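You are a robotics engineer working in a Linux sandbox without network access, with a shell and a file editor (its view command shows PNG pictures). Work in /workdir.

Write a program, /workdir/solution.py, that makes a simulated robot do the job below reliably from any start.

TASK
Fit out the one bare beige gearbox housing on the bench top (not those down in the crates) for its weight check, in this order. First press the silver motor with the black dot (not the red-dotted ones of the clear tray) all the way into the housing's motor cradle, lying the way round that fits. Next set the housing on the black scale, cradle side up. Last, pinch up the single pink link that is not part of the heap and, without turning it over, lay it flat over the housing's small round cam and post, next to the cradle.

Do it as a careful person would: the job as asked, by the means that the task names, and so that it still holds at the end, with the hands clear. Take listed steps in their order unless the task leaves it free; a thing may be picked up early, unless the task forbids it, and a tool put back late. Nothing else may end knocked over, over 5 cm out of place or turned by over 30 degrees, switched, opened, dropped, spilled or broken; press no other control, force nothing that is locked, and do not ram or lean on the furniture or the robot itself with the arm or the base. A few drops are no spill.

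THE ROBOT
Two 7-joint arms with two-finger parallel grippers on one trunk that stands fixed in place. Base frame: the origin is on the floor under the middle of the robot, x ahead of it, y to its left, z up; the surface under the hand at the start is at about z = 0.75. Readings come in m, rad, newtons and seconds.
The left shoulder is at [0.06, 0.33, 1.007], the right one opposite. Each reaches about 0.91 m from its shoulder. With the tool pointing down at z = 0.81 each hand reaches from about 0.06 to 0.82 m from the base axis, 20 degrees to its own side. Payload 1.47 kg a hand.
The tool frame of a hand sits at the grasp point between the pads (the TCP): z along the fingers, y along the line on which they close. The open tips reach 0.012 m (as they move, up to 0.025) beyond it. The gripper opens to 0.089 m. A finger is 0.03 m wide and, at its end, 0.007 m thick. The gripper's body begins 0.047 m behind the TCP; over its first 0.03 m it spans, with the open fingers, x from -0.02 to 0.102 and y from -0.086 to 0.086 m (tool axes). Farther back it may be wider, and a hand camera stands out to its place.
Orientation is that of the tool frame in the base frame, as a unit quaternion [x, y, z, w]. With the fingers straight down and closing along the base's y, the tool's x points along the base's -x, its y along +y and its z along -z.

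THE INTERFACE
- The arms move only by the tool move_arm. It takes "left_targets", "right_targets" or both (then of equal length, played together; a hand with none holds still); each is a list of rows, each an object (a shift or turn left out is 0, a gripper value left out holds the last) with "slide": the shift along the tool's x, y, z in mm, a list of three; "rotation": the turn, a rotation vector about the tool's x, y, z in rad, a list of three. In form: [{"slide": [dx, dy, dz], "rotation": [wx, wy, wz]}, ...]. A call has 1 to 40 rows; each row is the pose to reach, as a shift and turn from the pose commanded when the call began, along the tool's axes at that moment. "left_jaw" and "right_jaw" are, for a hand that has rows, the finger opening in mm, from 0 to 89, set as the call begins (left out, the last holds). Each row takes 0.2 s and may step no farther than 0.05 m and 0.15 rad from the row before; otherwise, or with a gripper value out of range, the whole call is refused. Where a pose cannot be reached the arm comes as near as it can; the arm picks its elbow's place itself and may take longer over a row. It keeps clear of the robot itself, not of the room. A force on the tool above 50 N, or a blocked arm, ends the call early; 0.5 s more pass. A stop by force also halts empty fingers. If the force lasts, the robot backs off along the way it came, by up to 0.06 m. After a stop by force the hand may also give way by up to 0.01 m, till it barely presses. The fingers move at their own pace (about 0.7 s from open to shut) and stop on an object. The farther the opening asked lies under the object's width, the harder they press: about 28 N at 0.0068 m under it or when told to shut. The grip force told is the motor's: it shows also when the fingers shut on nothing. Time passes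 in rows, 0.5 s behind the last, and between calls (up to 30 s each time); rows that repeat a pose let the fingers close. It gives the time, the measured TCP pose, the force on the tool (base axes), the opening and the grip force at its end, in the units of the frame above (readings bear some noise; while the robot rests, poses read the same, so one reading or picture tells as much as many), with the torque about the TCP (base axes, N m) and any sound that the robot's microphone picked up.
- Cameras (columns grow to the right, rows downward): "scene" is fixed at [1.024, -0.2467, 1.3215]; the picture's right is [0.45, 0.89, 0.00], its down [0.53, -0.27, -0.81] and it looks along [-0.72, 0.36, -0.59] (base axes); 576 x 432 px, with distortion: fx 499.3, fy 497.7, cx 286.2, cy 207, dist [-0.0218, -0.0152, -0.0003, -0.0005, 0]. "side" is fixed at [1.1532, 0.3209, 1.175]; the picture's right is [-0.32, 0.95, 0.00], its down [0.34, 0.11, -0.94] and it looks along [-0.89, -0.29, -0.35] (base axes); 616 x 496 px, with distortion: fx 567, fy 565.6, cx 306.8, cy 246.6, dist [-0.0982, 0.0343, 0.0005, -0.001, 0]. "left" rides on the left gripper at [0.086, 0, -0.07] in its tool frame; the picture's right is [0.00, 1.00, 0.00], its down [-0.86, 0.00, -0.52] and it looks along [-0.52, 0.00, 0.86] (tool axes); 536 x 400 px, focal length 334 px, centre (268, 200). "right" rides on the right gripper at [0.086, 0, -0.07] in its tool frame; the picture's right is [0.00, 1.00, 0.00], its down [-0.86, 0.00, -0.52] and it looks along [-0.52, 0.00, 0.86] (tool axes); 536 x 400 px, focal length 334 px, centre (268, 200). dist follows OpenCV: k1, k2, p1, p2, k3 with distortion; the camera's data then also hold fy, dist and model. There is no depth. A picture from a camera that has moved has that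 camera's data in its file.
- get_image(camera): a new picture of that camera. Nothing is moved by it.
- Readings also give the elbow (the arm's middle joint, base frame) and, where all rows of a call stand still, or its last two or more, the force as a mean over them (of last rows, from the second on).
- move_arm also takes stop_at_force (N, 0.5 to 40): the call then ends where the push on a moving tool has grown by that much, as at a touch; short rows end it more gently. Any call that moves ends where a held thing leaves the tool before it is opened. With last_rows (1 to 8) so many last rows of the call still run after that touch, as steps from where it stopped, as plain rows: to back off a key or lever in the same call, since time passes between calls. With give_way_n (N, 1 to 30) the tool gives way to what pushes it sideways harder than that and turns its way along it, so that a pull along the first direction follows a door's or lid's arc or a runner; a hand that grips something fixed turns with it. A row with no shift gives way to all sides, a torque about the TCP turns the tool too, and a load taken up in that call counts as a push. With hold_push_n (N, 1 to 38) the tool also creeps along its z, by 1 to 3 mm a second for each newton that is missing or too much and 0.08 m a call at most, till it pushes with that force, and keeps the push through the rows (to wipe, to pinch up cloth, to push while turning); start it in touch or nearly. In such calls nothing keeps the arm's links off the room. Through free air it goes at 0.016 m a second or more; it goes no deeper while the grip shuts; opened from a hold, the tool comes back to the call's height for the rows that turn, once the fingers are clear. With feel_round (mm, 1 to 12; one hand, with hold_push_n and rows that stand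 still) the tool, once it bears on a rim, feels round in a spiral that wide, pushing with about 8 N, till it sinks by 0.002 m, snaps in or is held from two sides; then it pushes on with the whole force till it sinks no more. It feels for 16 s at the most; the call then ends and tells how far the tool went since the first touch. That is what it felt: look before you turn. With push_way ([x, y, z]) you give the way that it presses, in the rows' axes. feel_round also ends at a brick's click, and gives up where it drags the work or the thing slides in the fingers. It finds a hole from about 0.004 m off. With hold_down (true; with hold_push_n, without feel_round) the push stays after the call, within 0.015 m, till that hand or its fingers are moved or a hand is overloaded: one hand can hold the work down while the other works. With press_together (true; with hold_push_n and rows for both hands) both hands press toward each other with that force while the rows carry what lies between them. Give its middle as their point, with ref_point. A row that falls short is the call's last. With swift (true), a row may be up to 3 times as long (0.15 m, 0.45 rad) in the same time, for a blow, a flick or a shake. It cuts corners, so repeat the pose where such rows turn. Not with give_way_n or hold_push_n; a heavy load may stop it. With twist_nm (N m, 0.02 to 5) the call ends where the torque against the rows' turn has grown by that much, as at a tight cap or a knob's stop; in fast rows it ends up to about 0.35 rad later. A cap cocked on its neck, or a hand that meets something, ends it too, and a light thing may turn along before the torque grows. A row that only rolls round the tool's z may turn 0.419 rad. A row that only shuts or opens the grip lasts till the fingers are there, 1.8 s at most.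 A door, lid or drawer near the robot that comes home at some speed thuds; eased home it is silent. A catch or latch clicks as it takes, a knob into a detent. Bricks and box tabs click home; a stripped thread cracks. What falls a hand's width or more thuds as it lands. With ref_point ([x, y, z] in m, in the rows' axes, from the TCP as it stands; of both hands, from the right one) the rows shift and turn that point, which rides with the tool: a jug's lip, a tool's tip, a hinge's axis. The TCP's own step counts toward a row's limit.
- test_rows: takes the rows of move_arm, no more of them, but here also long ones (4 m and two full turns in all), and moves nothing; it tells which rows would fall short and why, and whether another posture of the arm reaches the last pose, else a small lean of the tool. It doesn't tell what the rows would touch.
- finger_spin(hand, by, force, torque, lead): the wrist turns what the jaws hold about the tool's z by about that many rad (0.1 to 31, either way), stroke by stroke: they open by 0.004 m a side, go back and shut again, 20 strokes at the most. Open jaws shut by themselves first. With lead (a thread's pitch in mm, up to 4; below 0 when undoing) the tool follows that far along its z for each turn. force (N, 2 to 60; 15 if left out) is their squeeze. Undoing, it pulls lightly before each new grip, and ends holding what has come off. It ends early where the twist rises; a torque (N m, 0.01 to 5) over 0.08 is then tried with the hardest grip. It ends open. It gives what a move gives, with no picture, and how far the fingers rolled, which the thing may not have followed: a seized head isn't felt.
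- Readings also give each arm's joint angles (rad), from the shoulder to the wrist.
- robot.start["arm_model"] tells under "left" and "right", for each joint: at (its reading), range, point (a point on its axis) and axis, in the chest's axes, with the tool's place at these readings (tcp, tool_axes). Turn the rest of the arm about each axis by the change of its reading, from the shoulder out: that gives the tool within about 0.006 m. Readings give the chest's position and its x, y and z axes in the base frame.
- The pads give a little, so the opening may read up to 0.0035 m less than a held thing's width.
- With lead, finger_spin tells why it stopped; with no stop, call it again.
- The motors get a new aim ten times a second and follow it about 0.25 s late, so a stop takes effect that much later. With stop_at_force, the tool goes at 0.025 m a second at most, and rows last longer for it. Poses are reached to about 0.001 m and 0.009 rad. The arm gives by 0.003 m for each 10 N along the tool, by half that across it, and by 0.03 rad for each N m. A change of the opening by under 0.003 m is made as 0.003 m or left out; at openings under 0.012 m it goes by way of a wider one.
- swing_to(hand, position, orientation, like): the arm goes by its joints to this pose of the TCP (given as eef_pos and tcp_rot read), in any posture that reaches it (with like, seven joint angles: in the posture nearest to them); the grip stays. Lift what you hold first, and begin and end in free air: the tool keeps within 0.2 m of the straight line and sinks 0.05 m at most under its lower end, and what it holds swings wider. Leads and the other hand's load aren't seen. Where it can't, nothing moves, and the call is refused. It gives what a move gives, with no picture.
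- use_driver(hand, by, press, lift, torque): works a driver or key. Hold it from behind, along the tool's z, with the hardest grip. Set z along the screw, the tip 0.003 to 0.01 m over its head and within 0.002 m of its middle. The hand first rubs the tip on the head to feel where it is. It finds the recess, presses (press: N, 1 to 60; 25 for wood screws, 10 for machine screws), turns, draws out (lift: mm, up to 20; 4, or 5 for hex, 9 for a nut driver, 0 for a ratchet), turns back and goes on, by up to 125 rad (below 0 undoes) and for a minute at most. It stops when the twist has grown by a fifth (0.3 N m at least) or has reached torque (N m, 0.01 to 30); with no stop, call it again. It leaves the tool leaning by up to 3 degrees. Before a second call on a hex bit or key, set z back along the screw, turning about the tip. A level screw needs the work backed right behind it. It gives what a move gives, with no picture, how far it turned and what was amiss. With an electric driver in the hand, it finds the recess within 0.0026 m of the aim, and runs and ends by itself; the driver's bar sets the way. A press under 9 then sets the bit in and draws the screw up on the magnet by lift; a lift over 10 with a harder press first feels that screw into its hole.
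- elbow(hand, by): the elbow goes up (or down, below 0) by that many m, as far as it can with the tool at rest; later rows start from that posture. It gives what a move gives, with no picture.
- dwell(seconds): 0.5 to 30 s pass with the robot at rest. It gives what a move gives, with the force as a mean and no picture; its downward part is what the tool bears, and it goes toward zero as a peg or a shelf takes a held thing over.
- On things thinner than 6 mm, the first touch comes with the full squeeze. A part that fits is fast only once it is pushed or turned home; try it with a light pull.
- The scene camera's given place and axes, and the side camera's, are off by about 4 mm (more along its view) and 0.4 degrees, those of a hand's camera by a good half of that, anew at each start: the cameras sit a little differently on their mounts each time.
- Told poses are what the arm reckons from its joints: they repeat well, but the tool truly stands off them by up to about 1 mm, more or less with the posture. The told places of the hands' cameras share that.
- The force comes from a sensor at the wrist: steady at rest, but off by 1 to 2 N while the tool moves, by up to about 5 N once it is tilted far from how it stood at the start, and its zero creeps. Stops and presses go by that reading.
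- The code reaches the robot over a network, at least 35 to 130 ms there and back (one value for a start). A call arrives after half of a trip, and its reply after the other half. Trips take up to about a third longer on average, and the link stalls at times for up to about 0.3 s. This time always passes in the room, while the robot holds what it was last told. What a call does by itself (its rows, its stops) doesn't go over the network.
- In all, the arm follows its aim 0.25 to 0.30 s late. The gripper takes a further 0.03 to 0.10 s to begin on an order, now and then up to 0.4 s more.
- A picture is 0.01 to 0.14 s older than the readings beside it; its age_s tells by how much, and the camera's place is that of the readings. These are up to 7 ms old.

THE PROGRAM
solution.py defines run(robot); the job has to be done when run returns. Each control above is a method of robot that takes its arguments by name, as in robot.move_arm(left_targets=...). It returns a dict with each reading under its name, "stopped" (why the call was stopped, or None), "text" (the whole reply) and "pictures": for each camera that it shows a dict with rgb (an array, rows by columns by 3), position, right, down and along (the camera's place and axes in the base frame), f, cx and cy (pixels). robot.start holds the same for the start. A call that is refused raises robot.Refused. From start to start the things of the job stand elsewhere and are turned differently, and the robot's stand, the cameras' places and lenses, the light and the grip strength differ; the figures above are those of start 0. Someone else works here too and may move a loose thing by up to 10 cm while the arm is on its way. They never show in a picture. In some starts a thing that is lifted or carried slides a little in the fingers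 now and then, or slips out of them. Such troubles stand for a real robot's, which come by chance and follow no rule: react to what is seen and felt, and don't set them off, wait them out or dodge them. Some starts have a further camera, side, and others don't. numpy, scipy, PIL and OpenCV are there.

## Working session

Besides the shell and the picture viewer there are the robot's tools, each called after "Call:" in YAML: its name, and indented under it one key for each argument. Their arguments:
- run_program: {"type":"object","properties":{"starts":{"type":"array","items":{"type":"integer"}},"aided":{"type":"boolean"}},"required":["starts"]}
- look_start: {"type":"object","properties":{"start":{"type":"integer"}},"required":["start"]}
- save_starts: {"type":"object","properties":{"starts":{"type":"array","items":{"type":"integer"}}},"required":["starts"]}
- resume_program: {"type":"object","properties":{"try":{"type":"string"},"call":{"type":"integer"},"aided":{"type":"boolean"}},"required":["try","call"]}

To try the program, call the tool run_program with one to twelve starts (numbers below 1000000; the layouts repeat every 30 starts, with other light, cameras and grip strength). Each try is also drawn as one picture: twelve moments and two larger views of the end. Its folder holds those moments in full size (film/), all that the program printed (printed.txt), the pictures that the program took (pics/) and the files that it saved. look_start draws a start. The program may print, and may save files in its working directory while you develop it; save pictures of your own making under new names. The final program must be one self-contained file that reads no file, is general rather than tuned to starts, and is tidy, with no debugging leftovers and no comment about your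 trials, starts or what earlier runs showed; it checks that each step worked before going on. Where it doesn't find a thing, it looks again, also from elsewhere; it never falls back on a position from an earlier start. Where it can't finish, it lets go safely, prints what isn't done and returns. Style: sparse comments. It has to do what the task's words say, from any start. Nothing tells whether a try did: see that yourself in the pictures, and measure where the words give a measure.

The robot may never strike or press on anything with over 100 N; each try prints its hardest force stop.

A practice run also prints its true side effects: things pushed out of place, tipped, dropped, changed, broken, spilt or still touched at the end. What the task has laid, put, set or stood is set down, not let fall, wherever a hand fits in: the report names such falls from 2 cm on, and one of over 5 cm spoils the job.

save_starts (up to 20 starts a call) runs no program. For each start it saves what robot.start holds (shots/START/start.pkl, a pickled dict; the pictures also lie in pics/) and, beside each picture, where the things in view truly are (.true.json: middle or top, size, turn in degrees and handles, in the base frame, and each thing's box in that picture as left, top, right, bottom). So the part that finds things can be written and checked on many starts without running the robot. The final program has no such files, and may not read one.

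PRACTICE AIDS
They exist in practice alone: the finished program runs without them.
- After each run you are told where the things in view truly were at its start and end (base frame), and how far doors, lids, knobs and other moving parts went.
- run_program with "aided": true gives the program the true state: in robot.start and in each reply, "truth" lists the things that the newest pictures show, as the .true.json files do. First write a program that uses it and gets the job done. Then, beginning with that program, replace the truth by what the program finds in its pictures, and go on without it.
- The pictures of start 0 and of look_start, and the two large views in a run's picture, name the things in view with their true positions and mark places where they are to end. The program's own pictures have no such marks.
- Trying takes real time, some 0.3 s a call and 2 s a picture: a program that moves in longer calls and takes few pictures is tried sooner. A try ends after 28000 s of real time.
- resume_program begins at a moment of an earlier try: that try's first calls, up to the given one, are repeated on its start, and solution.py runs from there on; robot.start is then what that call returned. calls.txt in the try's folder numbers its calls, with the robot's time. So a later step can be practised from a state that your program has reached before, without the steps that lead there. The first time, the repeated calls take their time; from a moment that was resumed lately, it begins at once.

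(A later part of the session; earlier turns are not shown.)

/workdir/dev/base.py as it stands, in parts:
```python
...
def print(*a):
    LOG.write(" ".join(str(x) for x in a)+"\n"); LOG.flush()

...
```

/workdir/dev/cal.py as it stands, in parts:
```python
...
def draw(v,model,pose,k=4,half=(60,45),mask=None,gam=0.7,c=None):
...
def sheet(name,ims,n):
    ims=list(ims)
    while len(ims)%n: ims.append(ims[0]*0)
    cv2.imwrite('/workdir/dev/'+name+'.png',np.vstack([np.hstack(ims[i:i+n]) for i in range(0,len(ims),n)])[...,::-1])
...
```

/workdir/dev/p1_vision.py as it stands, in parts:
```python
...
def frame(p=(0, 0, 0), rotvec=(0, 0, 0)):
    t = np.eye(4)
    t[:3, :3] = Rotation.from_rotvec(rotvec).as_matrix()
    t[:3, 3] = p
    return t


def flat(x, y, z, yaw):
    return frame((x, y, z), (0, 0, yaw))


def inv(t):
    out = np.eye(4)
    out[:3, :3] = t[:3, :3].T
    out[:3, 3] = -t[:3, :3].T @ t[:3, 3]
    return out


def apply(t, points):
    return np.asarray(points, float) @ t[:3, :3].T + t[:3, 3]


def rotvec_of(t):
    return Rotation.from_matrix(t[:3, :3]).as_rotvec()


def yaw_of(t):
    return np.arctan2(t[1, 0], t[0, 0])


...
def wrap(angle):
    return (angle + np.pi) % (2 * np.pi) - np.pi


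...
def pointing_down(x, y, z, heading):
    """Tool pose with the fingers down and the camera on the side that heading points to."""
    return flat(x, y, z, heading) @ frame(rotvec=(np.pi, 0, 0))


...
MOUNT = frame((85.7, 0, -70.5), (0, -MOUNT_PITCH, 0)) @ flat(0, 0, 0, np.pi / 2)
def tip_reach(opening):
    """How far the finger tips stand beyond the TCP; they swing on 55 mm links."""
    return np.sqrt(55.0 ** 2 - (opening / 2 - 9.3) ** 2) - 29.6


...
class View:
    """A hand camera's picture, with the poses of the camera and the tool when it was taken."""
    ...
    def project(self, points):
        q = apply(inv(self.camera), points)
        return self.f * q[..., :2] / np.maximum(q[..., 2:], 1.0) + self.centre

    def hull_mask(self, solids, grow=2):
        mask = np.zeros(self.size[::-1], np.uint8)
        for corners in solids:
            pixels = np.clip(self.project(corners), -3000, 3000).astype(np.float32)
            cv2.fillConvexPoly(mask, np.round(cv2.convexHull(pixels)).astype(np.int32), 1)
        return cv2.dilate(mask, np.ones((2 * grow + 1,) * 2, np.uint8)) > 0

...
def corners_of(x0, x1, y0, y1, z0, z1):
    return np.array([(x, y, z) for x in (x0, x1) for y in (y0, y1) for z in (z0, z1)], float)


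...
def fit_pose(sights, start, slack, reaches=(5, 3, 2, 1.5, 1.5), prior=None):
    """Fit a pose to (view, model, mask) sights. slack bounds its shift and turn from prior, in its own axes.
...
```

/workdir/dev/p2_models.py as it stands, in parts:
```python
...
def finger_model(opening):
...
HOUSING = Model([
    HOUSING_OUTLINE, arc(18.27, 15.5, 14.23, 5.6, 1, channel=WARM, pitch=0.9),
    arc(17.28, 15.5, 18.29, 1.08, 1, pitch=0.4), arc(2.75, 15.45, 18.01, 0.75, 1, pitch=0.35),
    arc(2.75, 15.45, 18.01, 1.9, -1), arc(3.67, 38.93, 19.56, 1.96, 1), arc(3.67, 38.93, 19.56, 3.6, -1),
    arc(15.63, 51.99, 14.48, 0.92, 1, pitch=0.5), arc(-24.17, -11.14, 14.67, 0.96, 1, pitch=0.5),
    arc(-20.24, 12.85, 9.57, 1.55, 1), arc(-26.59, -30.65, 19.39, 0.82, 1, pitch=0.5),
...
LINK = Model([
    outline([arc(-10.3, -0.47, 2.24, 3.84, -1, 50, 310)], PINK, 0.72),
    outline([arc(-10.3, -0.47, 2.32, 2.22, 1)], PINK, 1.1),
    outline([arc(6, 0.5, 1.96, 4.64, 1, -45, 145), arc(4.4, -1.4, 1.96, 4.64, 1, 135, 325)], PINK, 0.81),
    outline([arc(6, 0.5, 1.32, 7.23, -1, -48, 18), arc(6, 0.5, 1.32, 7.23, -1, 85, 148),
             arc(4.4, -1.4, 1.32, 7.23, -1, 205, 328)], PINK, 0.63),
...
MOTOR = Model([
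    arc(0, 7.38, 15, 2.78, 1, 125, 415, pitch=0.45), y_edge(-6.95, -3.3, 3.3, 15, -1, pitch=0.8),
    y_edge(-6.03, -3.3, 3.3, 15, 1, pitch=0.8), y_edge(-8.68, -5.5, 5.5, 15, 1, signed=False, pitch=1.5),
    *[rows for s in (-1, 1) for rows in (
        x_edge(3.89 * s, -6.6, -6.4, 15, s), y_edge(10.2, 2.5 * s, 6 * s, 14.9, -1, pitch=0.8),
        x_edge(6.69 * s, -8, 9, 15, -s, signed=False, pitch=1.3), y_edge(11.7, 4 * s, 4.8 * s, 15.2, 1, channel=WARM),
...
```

```bash
cd /workdir/runs/010_start0; cut -c1-200 log.txt | sed 's/  */ /g'
```

```text
left go [0.428 0.337 0.84 ] meas [0.4282 0.3365 0.8397] err 0.0006 0.0056 stop None F [0.4, -0.3, 0.2] open 0.0888 pics []
left go [0.428 0.337 0.81 ] meas [0.4277 0.3374 0.8099] err 0.0005 0.0045 stop None F [-0.2, 0.0, 0.2] open 0.0888 pics []
[427.27286736 337.58638067 750.0935849 ] 0.92154473
F y.2 [0.1 0.1 0.1] told [0.04 0.02 0.08] [ 0. -0. 0.] true [0.04 0.02 0.1 ] 0.90
F y.2 [0.1 0.1 0.1] told [0.04 0.01 0.09] [ 0. -0. 0.] true [0.05 0.03 0.1 ] 0.91
F y.2 [ 1. -0.4 0.3] told [ 0.82 -0.31 0.01] [-0. -0. 0.] true [ 0.91 -0.45 0.07] 0.91
F y.2 [ 0.9 -0.4 0.3] told [ 0.84 -0.3 -0. ] [ 0. -0. 0.] true [ 0.9 -0.43 0.08] 0.92
F y.2 [ 1. -0.4 0.3] told [ 0.84 -0.3 -0. ] [ 0. -0. 0.] true [ 0.91 -0.43 0.08] 0.91
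F y.2 [ 1. -0.4 0.3] told [ 0.84 -0.3 -0. ] [ 0. -0. 0.] true [ 0.91 -0.44 0.07] 0.91
F y.2 [ 0.9 -0.4 0.3] told [ 0.84 -0.3 0. ] [-0. -0. 0.] true [ 0.91 -0.43 0.07] 0.92
F y.2 [ 2.3 -0.2 0.1] told [ 2.22 0.02 -0.12] [0. 0. 0.] true [ 2.28 -0.02 0.01] 0.90
F y.2 [ 2.3 -0.2 0.2] told [ 2.24 0.03 -0.04] [ 0. -0. 0.] true [ 2.27 -0.04 0.03] 0.90
F y.2 [ 2.3 -0.2 0.2] told [ 2.23 0.02 -0.03] [ 0. -0. 0.] true [ 2.27 -0.05 0.03] 0.91
F y.2 [ 2.3 -0.2 0.2] told [ 2.24 0.03 -0.03] [ 0. -0. 0.] true [ 2.29 -0.03 0.05] 0.90
F y.2 [ 2.3 -0.2 0.2] told [ 2.23 -0.07 -0.03] [ 0. -0. 0.] true [ 2.27 -0.03 0.05] 0.91
F y.2 [ 2.3 -0.2 0.2] told [ 2.23 0.03 -0.03] [ 0. -0. 0.] true [ 2.28 -0.03 0.06] 0.91
F y.2 [ 3.2 -0.5 0.2] told [ 3.03 -0.58 0.17] [ 0. -0. 0.] true [ 3.19 -0.46 0.13] 0.90
F y.2 [ 3.1 -0.5 0.2] told [ 3.01 -0.57 0.17] [ 0. -0. 0.] true [ 3.13 -0.42 0.09] 0.90
F y.2 [ 3.2 -0.5 0.2] told [ 3.02 -0.57 0.17] [ 0. -0. 0.] true [ 3.14 -0.43 0.07] 0.91
F y-.2 [ 3.2 -0.5 0.2] told [ 3.02 -0.57 0.17] [ 0. -0. 0.] true [ 3.15 -0.42 0.09] 0.90
F y-.2 [ 3.2 -0.5 0.2] told [ 3.02 -0.58 0.17] [ 0. -0. 0.] true [ 3.14 -0.43 0.08] 0.91
F y-.2 [ 3.2 -0.5 0.2] told [ 3.02 -0.57 0.17] [ 0. -0. 0.] true [ 3.15 -0.44 0.08] 0.90
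F y-.2 [ 2.3 0.1 -0.1] told [ 1.92 0.12 -0.02] [0. 0. 0.] true [ 2.19 -0.07 -0.01] 0.92
F y-.2 [2.4 0.1 0. ] told [ 2.03 0.13 -0.03] [0. 0. 0.] true [ 2.28 -0.02 0.05] 0.91
F y-.2 [2.3 0.1 0. ] told [ 2.04 0.12 -0.03] [0. 0. 0.] true [ 2.27 -0.03 0.02] 0.91
F y-.2 [2.3 0.1 0. ] told [ 2.03 0.13 -0.03] [0. 0. 0.] true [ 2.26 -0.05 -0. ] 0.91
F y-.2 [2.3 0. 0. ] told [ 2.03 0.12 -0.03] [0. 0. 0.] true [ 2.27 -0.06 0.01] 0.91
F y-.2 [2.3 0.1 0. ] told [ 2.03 0.12 -0.03] [0. 0. 0.] true [ 2.26 -0.05 0.01] 0.91
F y-.2 [1.4 0.4 0. ] told [ 1.15 0.72 -0.03] [ 0. -0. 0.] true [1.32 0.44 0.05] 0.90
F y-.2 [ 1.4 0.4 -0.1] told [ 1.23 0.72 -0.03] [ 0. -0. 0.] true [1.32 0.43 0.02] 0.89
F y-.2 [ 0.9 -0.5 0.2] told [ 0.55 -0.76 0.15] [ 1. -0. 0.] true [ 0.84 -0.53 0.06] 0.89
F y-.2 [ 0.9 -0.4 0.1] told [ 0.56 -0.68 0.07] [ 0. -0. 0.] true [ 0.85 -0.46 0.05] 0.90
F y-.2 [ 0.9 -0.4 0.1] told [ 0.56 -0.67 0.07] [ 0. -0. 1.] true [ 0.85 -0.43 0.05] 0.92
F y-.2 [ 0.9 -0.4 0.1] told [ 0.56 -0.67 0.07] [ 0. -0. 0.] true [ 0.84 -0.44 0.05] 0.91
F y-.2 [ 0.1 -0.1 0. ] told [ 0.04 0.12 -0.03] [ 0. -0. 0.] true [-0.01 0.03 0.06] 0.91
F x.3 [ 0.1 -0.2 -0.1] told [ 0.02 0.01 -0.11] [ 0. -0. 0.] true [-0.03 -0.02 0.02] 0.93
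F x.3 [ 0.1 -0.1 -0.1] told [ 0.03 0.02 -0.02] [ 0. -0. 0.] true [-0.02 -0.02 0.01] 0.93
F x.3 [0.5 1.1 0.1] told [ 0.29 0.71 -0.11] [ 0. -0. 1.] true [0.41 0.98 0.03] 0.90
F x.3 [0.5 1. 0.1] told [ 0.26 0.62 -0.13] [ 0. -0. 0.] true [0.4 0.93 0.05] 0.91
F x.3 [0.5 1. 0.1] told [ 0.26 0.62 -0.12] [ 0. -0. 1.] true [0.4 0.9 0.03] 0.91
F x.3 [0. 2.4 0.1] told [-0.11 2.5 0.2 ] [-0. -0. 1.] true [-0. 2.37 0.03] 0.91
F x.3 [0. 2.3 0. ] told [-0.16 2.41 0.19] [ 0. -0. 0.] true [-0.03 2.25 0.04] 0.91
F x.3 [0. 2.3 0. ] told [-0.16 2.4 0.1 ] [ 0. -0. 0.] true [-0.03 2.24 0.03] 0.91
F z [ 0.2 2.1 -1. ] told [-0.05 2.18 -1.08] [-0. -0. 0.] true [-0.02 2.21 -1.05] 0.90
F z [-0.1 2.2 -2. ] told [ 0.11 2.21 -2.31] [ 0. -0. -0.] true [-0.06 2.18 -2.05] 0.90
F z [-0.1 2.1 -3. ] told [-0.16 2.3 -3. ] [ 0. -0. 0.] true [-0.12 2.13 -3.13] 0.90
F z [-0.3 2.4 -4.2] told [-0.34 2.11 -4.21] [ 0. -0. 1.] true [-0.17 2.09 -4.23] 0.89
F z [-0.3 2.3 -5.1] told [-0.32 2.02 -5.02] [ 0. -0. 1.] true [-0.23 2.06 -5.15] 0.89
F z [-0.4 2.2 -6.2] told [-0.28 1.93 -6.23] [ 0. -0. -0.] true [-0.28 2.11 -6.22] 0.89
```

```bash
cd /workdir/dev; cat > p3_hand.py <<'EOF'


# ---------------------------------------------------------------- hands

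class Hand:
    def __init__(self, robot, side):
        self.robot, self.side = robot, side
        self.correction = np.eye(4)
        self.read(robot.start)

    def read(self, reply):
        self.pose = frame(1000 * np.asarray(reply[self.side + "_eef_pos"]),
                          Rotation.from_quat(reply[self.side + "_tcp_rot"]).as_rotvec())
        self.opening = 1000 * reply[self.side + "_opening"]
        self.squeeze = reply[self.side + "_grip_force"]
        self.force = np.asarray(reply[self.side + "_wrist_force"], float)
        self.joints = np.asarray(reply[self.side + "_joint angles"], float)
        self.stopped = reply.get("stopped")

    def rows(self, change, step=40.0, hold=0):
        slide, turn = change[:3, 3], rotvec_of(change)
        count = int(np.clip(np.ceil(max(np.linalg.norm(slide) / step, np.linalg.norm(turn) / 0.13)), 1, 40 - hold))
        rows = [{"slide": (slide * k / count).round(2).tolist(), "rotation": (turn * k / count).round(4).tolist()}
                for k in range(1, count + 1)]
        return rows + rows[-1:] * hold

    def step(self, change, jaw=None, step=40.0, hold=0, **options):
        """Move by change, given in the tool's axes."""
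        options[self.side + "_targets"] = self.rows(change, step, hold)
        if jaw is not None:
            options[self.side + "_jaw"] = float(np.clip(jaw, 0, 89))
        self.read(self.robot.move_arm(**options))
        log("step", self.side, self.pose[:3, 3].round(1), round(np.degrees(yaw_of(self.pose))), "jaw", jaw, round(self.opening, 1), self.squeeze, self.force, self.stopped or "")

    def move(self, target, **options):
        self.step(inv(self.pose) @ target, **options)

    def shift(self, x=0.0, y=0.0, z=0.0, **options):
        self.step(frame(self.pose[:3, :3].T @ (x, y, z)), **options)

    def jaws(self, opening, hold=2):
        self.step(np.eye(4), jaw=opening, hold=hold)

    def touch(self, depth, force=2.0, step=1.0):
        """Go down by depth at most; tells whether something was met."""
        self.shift(z=-depth, step=step, stop_at_force=force)
        return self.stopped is not None

    def look(self):
        picture = self.robot.get_image(camera=self.side)["pictures"][self.side]
        return keep(self, picture, View(picture, self.opening, self.correction))

    def calibrate(self):
        """Find how the camera sits on its mount from where it sees the fingers."""
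        sights = []
        for opening in (89, 20):
            self.jaws(opening, hold=3)
            view = self.look()
            view.camera = MOUNT
            sights.append((view, finger_model(self.opening), np.zeros_like(view.fingers)))
        tool, share = fit_pose(sights, np.eye(4), [1.5] * 3 + [0.004] * 3, (12, 6, 3, 1.5, 1.5))
        self.correction = inv(MOUNT) @ inv(tool) @ MOUNT
        log("calibrated", self.correction[:3, 3], rotvec_of(self.correction) * 1000, share)
EOF
cat > dbg.py <<'EOF'


import pickle
np.set_printoptions(precision=2, suppress=True, linewidth=200)
LOG = open("log.txt", "w")
SHOTS = [0]
def log(*a):
    LOG.write(" ".join(("%.2f" % x) if isinstance(x, (float, np.floating)) else str(x) for x in a) + "\n"); LOG.flush()
def keep(hand, picture, view):
    SHOTS[0] += 1
    pickle.dump(dict(pic=picture, opening=hand.opening, correction=hand.correction, pose=hand.pose, side=hand.side), open("v%03d.pkl" % SHOTS[0], "wb"))
    log("look", SHOTS[0], hand.side, view.tool[:3, 3])
    return view
def true_pose(hand, name, z=750):
    o = hand.robot.get_image(camera=hand.side)
    for t in o["truth"]:
        if t["name"] == name:
            log("TRUE", name, t["centre"], t["yaw"], t["tilt"], t["foot_top_z"])
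            return flat(t["centre"][0] * 1000, t["centre"][1] * 1000, z, np.radians(t["yaw"]))
    log("TRUE none", name)
def start_pose(robot, name):
    for t in robot.start["truth"]:
        if t["name"] == name:
            return flat(t["centre"][0] * 1000, t["centre"][1] * 1000, 750, np.radians(t["yaw"]))
def six(t): return np.r_[t[:3, 3], np.degrees(rotvec_of(t))]
EOF
cat > e1.py <<'EOF'

def run(robot):
    K = start_pose(robot, "crank link")
    L, A = Hand(robot, "left"), Hand(robot, "right")
    L.move(pointing_down(350, 400, 1000, yaw_of(L.pose)))
    A.move(pointing_down(400, -200, 850, 1.6)); A.calibrate()
    long_ = (flat(0.5+1.29, 3.03-3.78, 0, 0.329 + np.pi / 2), 35)
    three = (flat(1.8, -1.3, 0, np.radians(16)), 22)
    for (grip, jaw), press in ((long_, 0), (long_, 1), (long_, 2), (long_, 0), (three, 1), (three, 2), (three, 3), (three,1)):
        def tool(z):
            g = K @ grip; h = (yaw_of(g) + 0.9) % np.pi - 0.9
            return pointing_down(g[0, 3], g[1, 3], z, h)
        for rep in range(2):
            A.move(tool(800), jaw=jaw); K = true_pose(A, "crank link")
        A.move(tool(782)); v = A.look()
        K, q = fit_pose([(v, LINK, v.fingers)], K, [5, 5, 1, 1e-4, 1e-4, .2], (8, 5, 3, 2, 1.5))
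        A.move(tool(778)); A.touch(8)
        if press: A.shift(z=-press)
        v = A.look(); K, q = fit_pose([(v, LINK, v.fingers)], K, [5, 5, 1, 1e-4, 1e-4, .2]); log("RES before", jaw, press, six(inv(v.tool) @ K @ frame(rotvec=(np.pi, 0, 0)))[:3], q, A.force)
        A.jaws(jaw - 13, hold=3); log("RES shut", A.opening, A.squeeze, A.force, A.stopped)
        v = A.look(); K2, q = fit_pose([(v, LINK, v.fingers)], K, [5, 5, 1, .2, .2, .2], (8, 5, 3, 2, 1.5)); log("RES moved", six(inv(K) @ K2), q)
        held = inv(v.tool) @ K2
        A.shift(z=10, step=3); v = A.look()
        K3, q = fit_pose([(v, LINK, v.fingers)], v.tool @ held, [5, 5, 1, .2, .2, .2], (8, 5, 3, 2, 1.5)); log("RES lifted", A.opening, A.squeeze, A.stopped, six(inv(v.tool @ held) @ K3), q)
        A.shift(x=-30, z=20); A.shift(x=30, z=-20); v = A.look()
        K3, q = fit_pose([(v, LINK, v.fingers)], v.tool @ held, [5, 5, 1, .2, .2, .2], (8, 5, 3, 2, 1.5)); log("RES carried", A.opening, A.squeeze, A.stopped, six(inv(v.tool @ held) @ K3), q)
        A.touch(14); A.jaws(jaw); A.shift(z=20)
EOF
cat p1_vision.py p2_models.py dbg.py p3_hand.py e1.py > ../solution.py
```

```text
(no output)
```

Call:
run_program:
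  starts: [13]
  aided: true

```text
start 13: the program ran to its end; ended at 144 s after 164 calls; force stops 0; side effects: none; picture: runs/011_start13/film.png
truly, at the start (base frame, m): bare housing middle [0.391, 0.18, 0.761], turned -59.0 degrees; parts scale pan top [0.577, -0.07, 0.768], turned 90.0 degrees; crank link middle [0.333, 0.028, 0.752], turned 97.0 degrees; cam and post top [0.412, 0.176, 0.765], turned -59.0 degrees; parts scale middle [0.595, -0.07, 0.759], turned 90.0 degrees; reject dish middle [0.54, 0.135, 0.762], turned 90.0 degrees; rubber stamp middle [0.65, -0.22, 0.789], turned -180.0 degrees; black-dotted motor middle [0.443, 0.08, 0.757], turned 90.0 degrees; marker pen middle [0.61, 0.13, 0.759], turned 102.0 degrees; ink pad middle [0.575, -0.325, 0.758], turned 90.0 degrees; parts scale tare button middle [0.681, -0.015, 0.769], slid to -0.0 (shut 0.0, open 0.002); toy motor middle [0.725, 0.182, 0.772], turned 92.0 degrees; toy motor middle [0.725, 0.156, 0.772], turned 91.0 degrees; toy motor middle [0.726, 0.132, 0.772], turned 93.0 degrees; toy motor middle [0.727, 0.107, 0.772], turned 92.0 degrees; toy motor middle [0.767, 0.208, 0.772], turned 91.0 degrees
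truly, at the end (base frame, m): bare housing middle [0.391, 0.18, 0.761], turned -59.0 degrees; parts scale pan top [0.577, -0.07, 0.768], turned 90.0 degrees; crank link middle [0.347, 0.031, 0.752], turned 100.0 degrees; cam and post top [0.412, 0.176, 0.765], turned -59.0 degrees; black-dotted motor middle [0.443, 0.08, 0.757], turned 90.0 degrees; reject dish middle [0.54, 0.135, 0.762], turned 90.0 degrees; parts scale middle [0.595, -0.07, 0.759], turned 90.0 degrees; marker pen middle [0.61, 0.13, 0.759], turned 102.0 degrees; parts scale tare button middle [0.681, -0.015, 0.769], slid to -0.0 (shut 0.0, open 0.002); toy motor middle [0.727, 0.107, 0.772], turned 92.0 degrees; toy motor middle [0.726, 0.132, 0.772], turned 93.0 degrees; rubber stamp middle [0.65, -0.22, 0.789], turned -180.0 degrees; toy motor middle [0.725, 0.156, 0.772], turned 91.0 degrees; toy motor middle [0.725, 0.182, 0.772], turned 92.0 degrees; piece counter middle [0.75, 0.015, 0.759], turned 90.0 degrees; zero key middle [0.768, 0.03, 0.768], slid to -0.0 (shut 0.0, open 0.002)
truly, parts that move: parts scale tare button slides from 0 (shut) to 2 (open) mm: -0 at the start, -0 to -0 on the way, -0 at the end; contact arm turns from -4 (shut) to 100 (open) degrees: 100 at the start, 100 to 100 on the way, 100 at the end; count key slides from 0 (shut) to 2 (open) mm: -0 at the start, -0 to -0 on the way, -0 at the end; zero key slides from 0 (shut) to 2 (open) mm: -0 at the start, -0 to -0 on the way, -0 at the end
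```

```bash
cd /workdir/runs/011_start13; grep -E "RES|calib" log.txt | cut -c1-200 | sed 's/  */ /g'
```

```text
calibrated [ 0.27 -0.93 1.83] [ 0.84 0.17 -4.46] 0.98
RES before 35 0 [-1.58 0.69 24.41] 0.89 [ 0. 0.3 -0.1]
RES shut 29.20 27.70 [0. 0. 0.1] None
RES moved [-0.48 0.09 -0.32 0.44 0.65 0.38] 0.85
RES lifted 29.20 27.10 None [-0.09 0.05 -0.2 0.26 1.09 0.49] 0.76
RES carried 29.20 27.10 None [-0.02 0.37 -0.38 2.03 0.42 -0.21] 0.75
RES before 35 1 [-1.06 1.6 24.5 ] 0.90 [-0.3 -0.5 2.6]
RES shut 29.20 27.30 [-0.6 -1.2 4.5] None
RES moved [ 0.59 -0.39 -0.08 1.6 1.51 1.53] 0.83
RES lifted 29.20 27.10 None [-0.04 0.28 -0.37 0.37 -0.95 -1.99] 0.84
RES carried 29.20 27.90 None [-0.03 0.3 -0.4 0.37 -1.1 -2.05] 0.76
RES before 35 2 [-1.59 1.32 24.7 ] 0.83 [-1. -1.4 4.3]
RES shut 29.20 26.90 [ 0.7 -1.1 4.1] None
RES moved [ 0.49 -0.17 0.09 0.3 0.92 0.22] 0.80
RES lifted 29.20 26.60 None [ 0.17 -0.54 0.33 0.79 0.63 0.44] 0.78
RES carried 29.20 26.90 None [ 0.1 0.06 -0.22 2.31 -0.79 -0.52] 0.78
RES before 35 0 [-1.05 1.55 24.71] 0.85 [ 0.1 -0.1 0. ]
RES shut 29.20 27.50 [ 0.4 -0.2 -0.1] None
RES moved [-0.61 1.52 -0.56 1.47 1.28 -0.16] 0.87
RES lifted 29.20 27.20 None [-0.06 0.09 -0.34 0.42 1.13 1.05] 0.86
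RES carried 29.20 27.00 None [ 0.06 -0.15 -0.05 0.72 0.47 0.15] 0.75
RES before 22 1 [-1.31 -1.43 24.78] 0.81 [0.1 0. 2.4]
RES shut 16.00 17.60 [-1.3 -0.7 3.1] None
RES moved [0.11 0.93 0.16 0.56 0.81 0.57] 0.80
RES lifted 16.00 18.50 None [-0.04 0.05 -0.21 -1.3 -0.8 0.11] 0.71
RES carried 16.00 17.90 None [-0.17 0.08 -0.41 -0.59 -0.04 0.45] 0.70
RES before 22 2 [-0.52 -1.74 24.57] 0.84 [-0.6 -0.9 4.2]
RES shut 16.00 17.20 [-0.2 -0.3 3.7] None
RES moved [-0.29 -0.33 -0.62 0.6 0.83 0.72] 0.91
RES lifted 16.00 17.50 None [ 0.39 0.08 0.18 0.48 -0.01 -0. ] 0.78
RES carried 16.00 17.10 None [ 0.1 -0.01 -0.21 0.42 0.01 0.31] 0.80
RES before 22 3 [-1.88 -1.88 24.83] 0.89 [-1.2 -2.3 6.3]
RES shut 16.00 28.30 [-0.2 -1.3 5.6] None
RES moved [-0.09 -1.1 -0.47 -0.13 0.23 0.33] 0.86
RES lifted 9.20 0.10 stopped in row 4 (right hand): the held thing left the tool; the commanded pose is now the measured one [-1.8 1.03 -0.08 -2.63 4.02 -2.21] 0.19
RES carried 9.20 0.10 None [-1.79 0.61 0.08 -5.88 2.8 -3.15] 0.15
RES before 22 1 [-1.55 -1.63 24.59] 0.90 [-0.4 -0.5 2. ]
RES shut 8.40 0.00 [-0.5 -0.4 6.1] None
RES moved [ 0.42 -0.14 0.16 -14.83 13.61 -4.64] 0.30
RES lifted 8.80 0.10 None [ -1.38 0.97 0.05 10.12 7.1 -20.06] 0.28
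RES carried 8.80 0.10 None [ 3.68 -3.88 -0.03 12.43 4.79 4.46] 0.37
```

```bash
cd /workdir/dev; cat >> cal.py <<'EOF'
def load(run,i):
    d=pickle.load(open(f'/workdir/runs/{run}/v{i:03d}.pkl','rb')); return View(d['pic'],d['opening'],d['correction'])
def six(t): return np.r_[t[:3, 3], np.degrees(rotvec_of(t))]
EOF
cat > v1.py <<'EOF'
from cal import *
ims=[]
K=flat(333,28,750.3,np.radians(97))
for i in (4,5,6,7,10,11):
    v=load('011_start13',i)
    if i==4: K,q=fit_pose([(v,LINK,v.fingers)],K,[5,5,1,1e-4,1e-4,.2],(12,8,5,3,2)); H=inv(v.tool)@K
    K,q=fit_pose([(v,LINK,v.fingers)],v.tool@H,[5,5,1,.2,.2,.2],(8,5,3,2,1.5)); H=inv(v.tool)@K; print(six(H@frame(rotvec=(np.pi,0,0))),q)
    ims.append(draw(v,LINK,K,k=5,half=(60,45),c=v.project(K[:3,3])))
sheet('a',ims,3)
EOF
python v1.py
```

```text
[ -1.87   0.72  24.72  -0.14  -0.73 -71.88] 0.8930145
[ -1.77   0.93  25.08  -0.38  -0.76 -72.2 ] 0.8410187
[ -1.96   0.93  25.31   0.89  -1.34 -70.91] 0.7891566
[ -2.17   0.85  25.52   1.44  -2.21 -71.45] 0.7506088
[ -1.6    0.96  25.37   0.69  -2.37 -71.98] 0.8203593
[ -1.77   0.93  25.63   1.38  -1.56 -70.16] 0.8219312
```

View /workdir/dev/a.png

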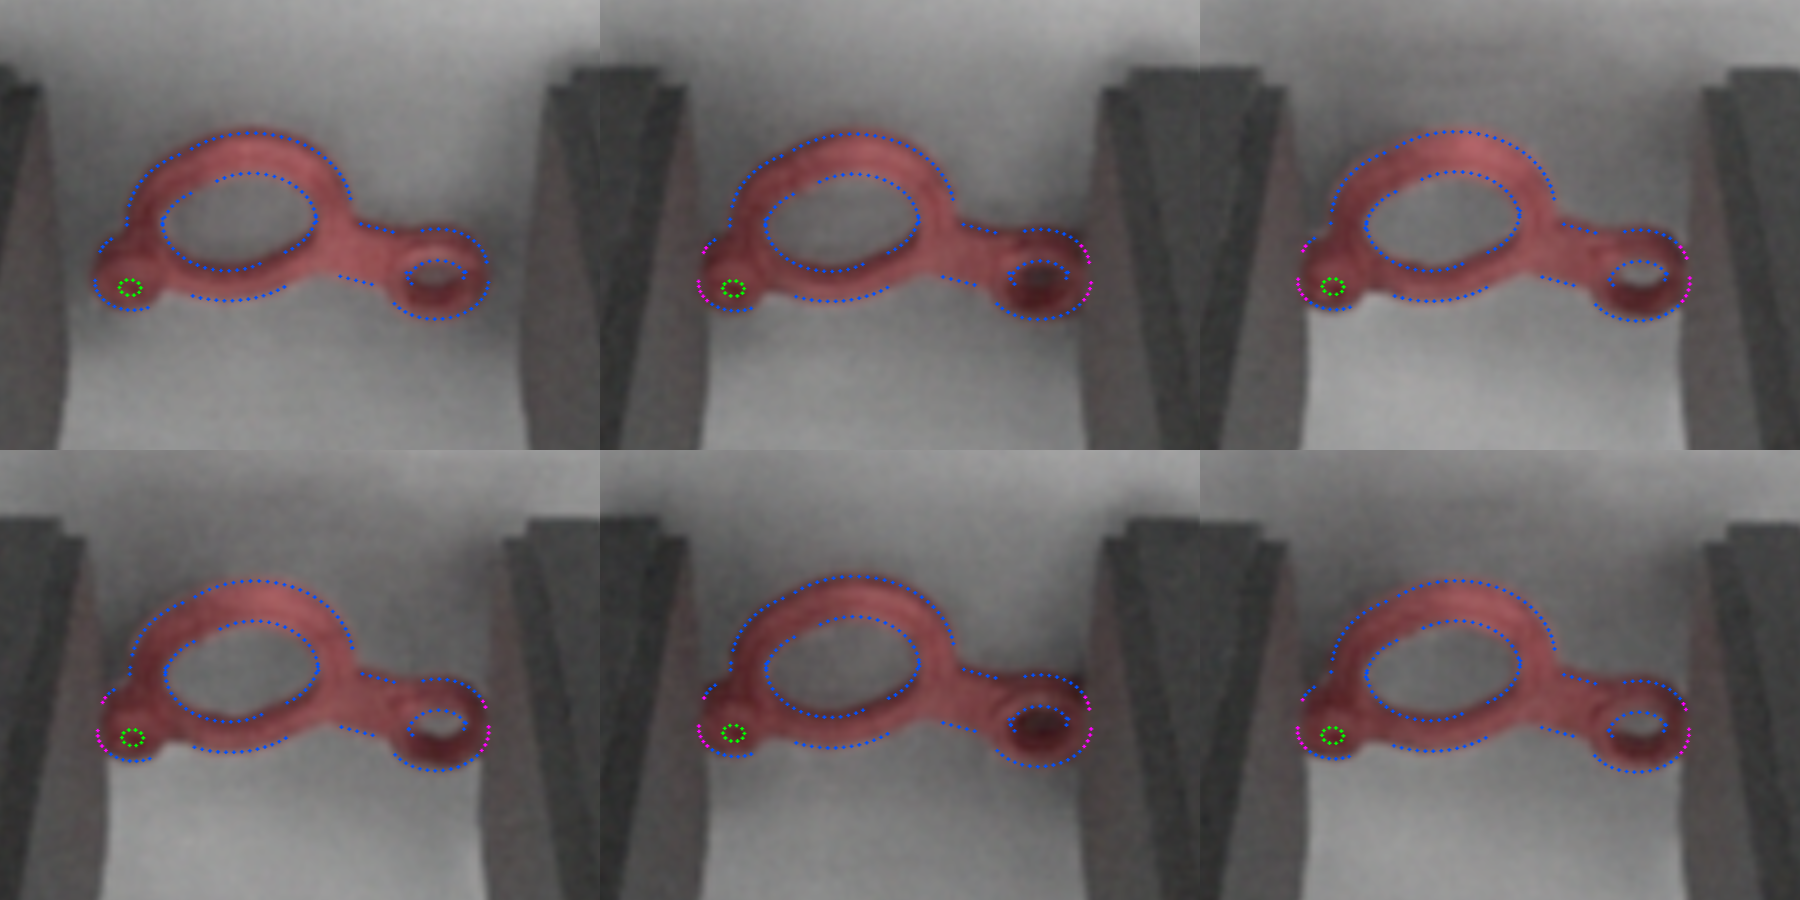

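```bash
cd /workdir/dev; python - <<'EOF'
s=open('p3_hand.py').read()
s=s.replace('''        self.correction = np.eye(4)
        self.read(robot.start)
''','''        self.sign = 1 if side == "left" else -1
        self.shoulder = np.array([60.0, 330.0 * self.sign])
        self.correction = np.eye(4)
        self.read(robot.start)
''')
s=s.replace('''    def shift(self, x=0.0''','''    def bearing(self, pose):
        return np.arctan2(*(pose[:2, 3] - self.shoulder)[::-1])

    def twist(self, pose):
        """The wrist's turn at pose; it can't go through half a turn."""
        return wrap(yaw_of(pose) - self.bearing(pose))

    def travel(self, target, **options):
        """Go to target, turning the way round that the wrist allows."""
        for _ in range(4):
            wrist = self.sign * self.joints[6]
            now = wrist + wrap(self.twist(self.pose) - wrist)
            turn = self.twist(target) - now + wrap(self.bearing(target) - self.bearing(self.pose))
            if abs(turn) < 2.6:
                break
            part = 2.2 / abs(turn)
            middle = flat(0, 0, 0, part * turn) @ self.pose
            middle[:3, 3] = self.pose[:3, 3] + part * (target - self.pose)[:3, 3]
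            self.move(middle)
        self.move(target, **options)

    def shift(self, x=0.0''')
open('p3_hand.py','w').write(s)
EOF
cat > e2.py <<'EOF'

FLIP = frame(rotvec=(np.pi, 0, 0))
MOTOR_SEAT = flat(-16.4, 35.8, 2.0, 0)
LINK_SEAT = flat(13.05, 15.94, 14.0, 0)
LEVEL = [5, 5, 2, 0.002, 0.002, 0.2]
COARSE = (10, 6, 4, 2.5, 1.5, 1.5)

def motor_solid(pose): return [apply(pose, corners_of(-10, 10, -9.2, 15.5, 0, 15)), apply(pose, corners_of(-4, 4, -18.5, 18.5, 3.5, 11.5))]
def link_solid(pose): return [apply(pose, corners_of(-14.2, 0, -4.4, 3.4, 0, 2.7)), apply(pose, corners_of(-3, 14, -8.7, 9.6, 0, 2.7))]

def level(pose): return flat(*pose[:3, 3], yaw_of(pose))

def align(A, H, held, model, solid, goal, key, tol, extra=lambda H: []):
    for it in range(12):
        v = A.look()
        P, q2 = fit_pose([(v, model, v.fingers)], v.tool @ held, [3, 3, .03, .01, .01, .2])
        held = inv(v.tool) @ P
        H, q = fit_pose([(v, HOUSING, v.fingers | v.hull_mask(solid(P) + extra(H)))], level(H), LEVEL, COARSE if it == 0 else (5, 3, 2, 1.5))
        G = H @ goal
        e = apply(G, key) - apply(P, key); turn = wrap(yaw_of(G) - yaw_of(P))
        log("RES align", e, np.degrees(turn), q, q2, six(FLIP @ held))
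        lateral = np.hypot(*e[:2])
        if lateral > 0.8 or abs(e[2]) > 0.8 or abs(turn) > 0.02:
            want = frame(apply(G, key)) @ flat(0, 0, 0, turn) @ frame(-apply(P, key)) @ v.tool
            A.step(inv(v.tool) @ want, step=10)
        elif lateral > tol:
            arm = apply(P, key) - v.tool[:3, 3]
            w = np.array([-e[1], e[0], 0]) / arm[2]
            A.step(frame(rotvec=v.tool[:3, :3].T @ w))
        else:
            break
    return H, held

def run(robot):
    L, R = Hand(robot, "left"), Hand(robot, "right")
    H, M, K = (start_pose(robot, n) for n in ("bare housing", "black-dotted motor", "crank link"))
    pan = start_pose(robot, "parts scale pan")
    R.travel(pointing_down(330, -400, 950, 0))
    A = L; A.travel(pointing_down(350, 250, 900, 0)); A.calibrate()
    def best(A, *poses):
        return min((np.eye(4), flat(0, 0, 0, np.pi)), key=lambda f: max(abs(A.twist(p @ f)) for p in poses))
    # motor
    grip = flat(0, 0, 5.5 + tip_reach(37), 0) @ FLIP
    grip = grip @ best(A, M @ grip, H @ MOTOR_SEAT @ grip)
    A.travel(frame((0, 0, 40)) @ M @ grip, jaw=48); M = true_pose(A, "black-dotted motor")
    A.move(frame((0, 0, 18)) @ M @ grip); v = A.look()
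    M, q = fit_pose([(v, MOTOR, v.fingers)], M, [5, 5, .3, .001, .001, .2], COARSE); log("RES motor", six(M), q)
    A.step(inv(v.tool) @ M @ grip, step=10, stop_at_force=4); A.jaws(20, hold=3); log("RES grip", A.opening, A.squeeze, A.force)
    v = A.look(); M, q = fit_pose([(v, MOTOR, v.fingers)], M, [5, 5, .3, .05, .05, .2], COARSE); held = inv(v.tool) @ M; log("RES held", six(FLIP @ held), q)
    A.shift(z=40)
    for rep in range(2):
        A.travel(frame((0, 0, 35)) @ H @ MOTOR_SEAT @ inv(held)); H = true_pose(A, "bare housing")
    H, held = align(A, H, held, MOTOR, motor_solid, frame((0, 0, 11.5)) @ MOTOR_SEAT, (0, 3, 0), 0.2)
    A.touch(6); v = A.look(); log("RES lowered", A.stopped, A.force, six(inv(H) @ v.tool @ held))
    A.jaws(44); v = A.look()
    M, q = fit_pose([(v, MOTOR, v.fingers)], v.tool @ held, [5, 5, 5, .2, .2, .2], COARSE); log("RES released", six(inv(H) @ M), q); true_pose(A, "black-dotted motor")
    A.shift(z=15); A.jaws(8)
    A.move(H @ MOTOR_SEAT @ flat(-2, 3, 15 + 10 + tip_reach(8), 0) @ flat(0, 0, 0, yaw_of(grip)) @ FLIP)
    A.touch(14)
    for i in range(12):
        v = A.look(); H2, q = fit_pose([(v, HOUSING, v.fingers | v.hull_mask(motor_solid(H @ MOTOR_SEAT)))], H, LEVEL)
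        log("RES press", A.force, A.stopped, apply(inv(H2) @ v.tool, (0, 0, tip_reach(A.opening))), q)
        if A.force[2] > 30: break
        A.shift(z=-1.5)
    A.shift(z=30); A.jaws(68); v = A.look()
    H, q = fit_pose([(v, HOUSING, v.fingers | v.hull_mask(motor_solid(H @ MOTOR_SEAT)))], H, LEVEL, COARSE)
    M, q2 = fit_pose([(v, MOTOR, v.fingers)], H @ MOTOR_SEAT, [5, 5, 5, .2, .2, .2], COARSE); log("RES pressed", six(inv(H) @ M), q, q2); true_pose(A, "black-dotted motor"); true_pose(A, "bare housing")
    # housing
    grip = flat(-3.3, -7, 3 + tip_reach(52), np.pi / 2) @ FLIP
    grip = grip @ best(A, H @ grip)
    A.travel(frame((0, 0, 30)) @ H @ grip); v = A.look()
    H, q = fit_pose([(v, HOUSING, v.fingers | v.hull_mask(motor_solid(H @ MOTOR_SEAT)))], H, LEVEL, COARSE)
    A.step(inv(v.tool) @ H @ grip, step=10, stop_at_force=4); A.jaws(40, hold=3); log("RES grip", A.opening, A.squeeze, A.force)
    A.shift(z=50); H = flat(pan[0, 3], pan[1, 3], 768, -np.pi / 2)
    A.travel(frame((0, 0, 30)) @ H @ grip); log("RES carried", A.opening, A.force)
    A.shift(z=-24); A.touch(10); A.jaws(68); A.shift(z=60); H = true_pose(A, "bare housing", 768)
    A.travel(pointing_down(330, 400, 950, 0))
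    # link
    A = R; A.travel(pointing_down(350, -250, 900, 0)); A.calibrate()
    grip = flat(1.79, -0.75, tip_reach(35), 0.329 + np.pi / 2) @ FLIP
    grip = grip @ best(A, K @ grip, H @ LINK_SEAT @ grip)
    for rep in range(2):
        A.travel(frame((0, 0, 30)) @ K @ grip, jaw=36); K = true_pose(A, "crank link")
    A.move(frame((0, 0, 7)) @ K @ grip); v = A.look()
    K, q = fit_pose([(v, LINK, v.fingers)], K, [5, 5, .3, .001, .001, .2], COARSE)
    A.step(inv(v.tool) @ frame((0, 0, 3)) @ K @ grip); A.touch(8); A.jaws(20, hold=3); log("RES grip", A.opening, A.squeeze, A.force)
    held = inv(grip); held[2, 3] = tip_reach(29.2) - 0.2
    A.shift(z=10, step=3); v = A.look()
    K, q = fit_pose([(v, LINK, v.fingers)], v.tool @ held, [3, 3, .03, .01, .01, .2], COARSE); held = inv(v.tool) @ K
    A.shift(z=50)
    A.travel(frame((0, 0, 25)) @ H @ LINK_SEAT @ inv(held)); H = true_pose(A, "bare housing", 768)
    for attempt in range(4):
        H, held = align(A, H, held, LINK, link_solid, frame((0, 0, 5.5)) @ LINK_SEAT, (-10.3, -0.47, 0), 0.15, lambda H: motor_solid(H @ MOTOR_SEAT))
        A.touch(8); v = A.look()
        K, q2 = fit_pose([(v, LINK, v.fingers)], v.tool @ held, [3, 3, .03, .01, .01, .2])
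        H, q = fit_pose([(v, HOUSING, v.fingers | v.hull_mask(link_solid(K) + motor_solid(H @ MOTOR_SEAT)))], level(H), LEVEL)
        rel = inv(H @ LINK_SEAT) @ K; log("RES touched", A.stopped, A.force, six(rel), q, q2)
        if rel[2, 3] < 2: break
        A.shift(z=2)
    A.jaws(34.5); A.shift(z=15); v = A.look()
    K, q2 = fit_pose([(v, LINK, v.fingers)], H @ LINK_SEAT, [3, 3, 3, .2, .2, .2], COARSE)
    H, q = fit_pose([(v, HOUSING, v.fingers | v.hull_mask(link_solid(K) + motor_solid(H @ MOTOR_SEAT)))], level(H), LEVEL)
    log("RES final", six(inv(H @ LINK_SEAT) @ K), q, q2); true_pose(A, "crank link"); true_pose(A, "cam and post")
    A.shift(z=100)
EOF
cat p1_vision.py p2_models.py dbg.py p3_hand.py e2.py > ../solution.py; python - <<'EOF'
import pickle
d=pickle.load(open('/workdir/shots/0/start.pkl','rb')); print(d.keys())
import json,glob
print([ (t['name'],list(t.keys())) for t in json.load(open(glob.glob('/workdir/shots/0/pics/*scene*.true.json')[0]))['things']][:5] if 0 else open(glob.glob('/workdir/shots/0/pics/*scene*.true.json')[0]).read()[:1200])
EOF
```

```text
dict_keys(['stopped', 'text', 't', 'left_eef_pos', 'left_tcp_rot', 'left_wrist_force', 'left_torque', 'left_opening', 'left_grip_force', 'left_joint angles', 'left_elbow', 'right_eef_pos', 'right_tcp_rot', 'right_wrist_force', 'right_torque', 'right_opening', 'right_grip_force', 'right_joint angles', 'right_elbow', 'chest position', 'chest axes', 'pictures', 'arm_model'])
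{"time_s": 0.0, "things": [{"name": "bare housing", "centre": [0.428, 0.337, 0.761], "size": [0.057, 0.12, 0.022], "yaw": 81.0, "tilt": 0, "foot_top_z": [0.75, 0.772], "box": [389, 181, 443, 225]}, {"name": "parts scale pan", "top": [0.577, -0.07, 0.768], "size": [0.146, 0.14], "yaw": 90.0}, {"name": "crank link", "centre": [0.36, 0.056, 0.752], "size": [0.028, 0.019, 0.003], "yaw": -154.0, "tilt": 0, "foot_top_z": [0.75, 0.753], "box": [261, 220, 276, 227]}, {"name": "cam and post", "top": [0.415, 0.354, 0.765], "size": [0.032, 0.022], "yaw": 81.0}, {"name": "black-dotted motor", "centre": [0.443, 0.08, 0.757], "size": [0.02, 0.037, 0.015], "yaw": 90.0, "tilt": 0, "foot_top_z": [0.75, 0.765], "box": [293, 234, 310, 251]}, {"name": "parts scale", "centre": [0.595, -0.07, 0.759], "size": [0.17, 0.22, 0.018], "yaw": 90.0, "tilt": 0, "foot_top_z": [0.75, 0.768], "box": [179, 269, 348, 420]}, {"name": "reject dish", "centre": [0.54, 0.135, 0.762], "size": [0.1, 0.07, 0.025], "yaw": 90.0, "tilt": 0, "foot_top_z": [0.75, 0.775], "box": [325, 240, 397, 291]}, {"name": "parts scale tare button", "centre": [0.681, -0.015, 0.769], "handles": [[0.681, -0.015, 0.771]], "moves": "slides", "axis
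```

```bash
cd /workdir/dev; sed -i 's/t\["centre"\]\[0\] \* 1000, t\["centre"\]\[1\] \* 1000/*(1000 * np.array(t.get("centre") or t["top"])[:2])/; s/log("TRUE", name, t\["centre"\], t\["yaw"\], t\["tilt"\], t\["foot_top_z"\])/log("TRUE", name, t.get("centre") or t["top"], t["yaw"], t.get("tilt"), t.get("foot_top_z"))/' dbg.py; cat p1_vision.py p2_models.py dbg.py p3_hand.py e2.py > ../solution.py
```

```text
(no output)
```

Call:
run_program:
  starts: [0]
  aided: true

```text
start 0: the program ran to its end; ended at 140 s after 187 calls; force stops 0; side effects: link tipped; picture: runs/012_start0/film.png
truly, at the start (base frame, m): bare housing middle [0.428, 0.337, 0.761], turned 81.0 degrees; parts scale pan top [0.577, -0.07, 0.768], turned 90.0 degrees; crank link middle [0.36, 0.056, 0.752], turned -154.0 degrees; cam and post top [0.415, 0.354, 0.765], turned 81.0 degrees; black-dotted motor middle [0.443, 0.08, 0.757], turned 90.0 degrees; parts scale middle [0.595, -0.07, 0.759], turned 90.0 degrees; reject dish middle [0.54, 0.135, 0.762], turned 90.0 degrees; parts scale tare button middle [0.681, -0.015, 0.769], slid to -0.0 (shut 0.0, open 0.002); marker pen middle [0.61, 0.13, 0.759], turned 102.0 degrees; rubber stamp middle [0.65, -0.22, 0.789], turned -180.0 degrees; toy motor middle [0.727, 0.106, 0.772], turned 91.0 degrees; piece counter middle [0.75, 0.015, 0.759], turned 90.0 degrees; toy motor middle [0.726, 0.131, 0.772], turned 92.0 degrees; count key middle [0.768, 0.006, 0.768], slid to -0.0 (shut 0.0, open 0.002); zero key middle [0.768, 0.03, 0.768], slid to -0.0 (shut 0.0, open 0.002); toy motor middle [0.725, 0.156, 0.772], turned 91.0 degrees
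truly, at the end (base frame, m): bare housing middle [0.58, -0.06, 0.779], turned -90.0 degrees; parts scale pan top [0.577, -0.07, 0.768], turned 90.0 degrees; crank link middle [0.402, 0.022, 0.751], turned -37.0 degrees; cam and post top [0.595, -0.075, 0.783], turned -90.0 degrees; black-dotted motor middle [0.616, -0.046, 0.784], turned -82.0 degrees; parts scale middle [0.595, -0.07, 0.759], turned 90.0 degrees; parts scale tare button middle [0.681, -0.015, 0.769], slid to -0.0 (shut 0.0, open 0.002); rubber stamp middle [0.65, -0.22, 0.789], turned -180.0 degrees; contact arm middle [0.806, -0.1, 0.826], turned to 100.0 degrees (shut -4.0, open 100.0); piece counter middle [0.75, 0.015, 0.759], turned 90.0 degrees; count key middle [0.768, 0.006, 0.768], slid to -0.0 (shut 0.0, open 0.002); zero key middle [0.768, 0.03, 0.768], slid to -0.0 (shut 0.0, open 0.002); marker pen middle [0.61, 0.13, 0.759], turned 102.0 degrees; reject dish middle [0.54, 0.135, 0.762], turned 90.0 degrees; toy motor middle [0.727, 0.106, 0.772], turned 91.0 degrees; ink pad middle [0.575, -0.325, 0.758], turned 90.0 degrees
truly, parts that move: parts scale tare button slides from 0 (shut) to 2 (open) mm: -0 at the start, -0 to -0 on the way, -0 at the end; count key slides from 0 (shut) to 2 (open) mm: -0 at the start, -0 to -0 on the way, -0 at the end; zero key slides from 0 (shut) to 2 (open) mm: -0 at the start, -0 to -0 on the way, -0 at the end; contact arm turns from -4 (shut) to 100 (open) degrees: 100 at the start, 100 to 100 on the way, 100 at the end
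```

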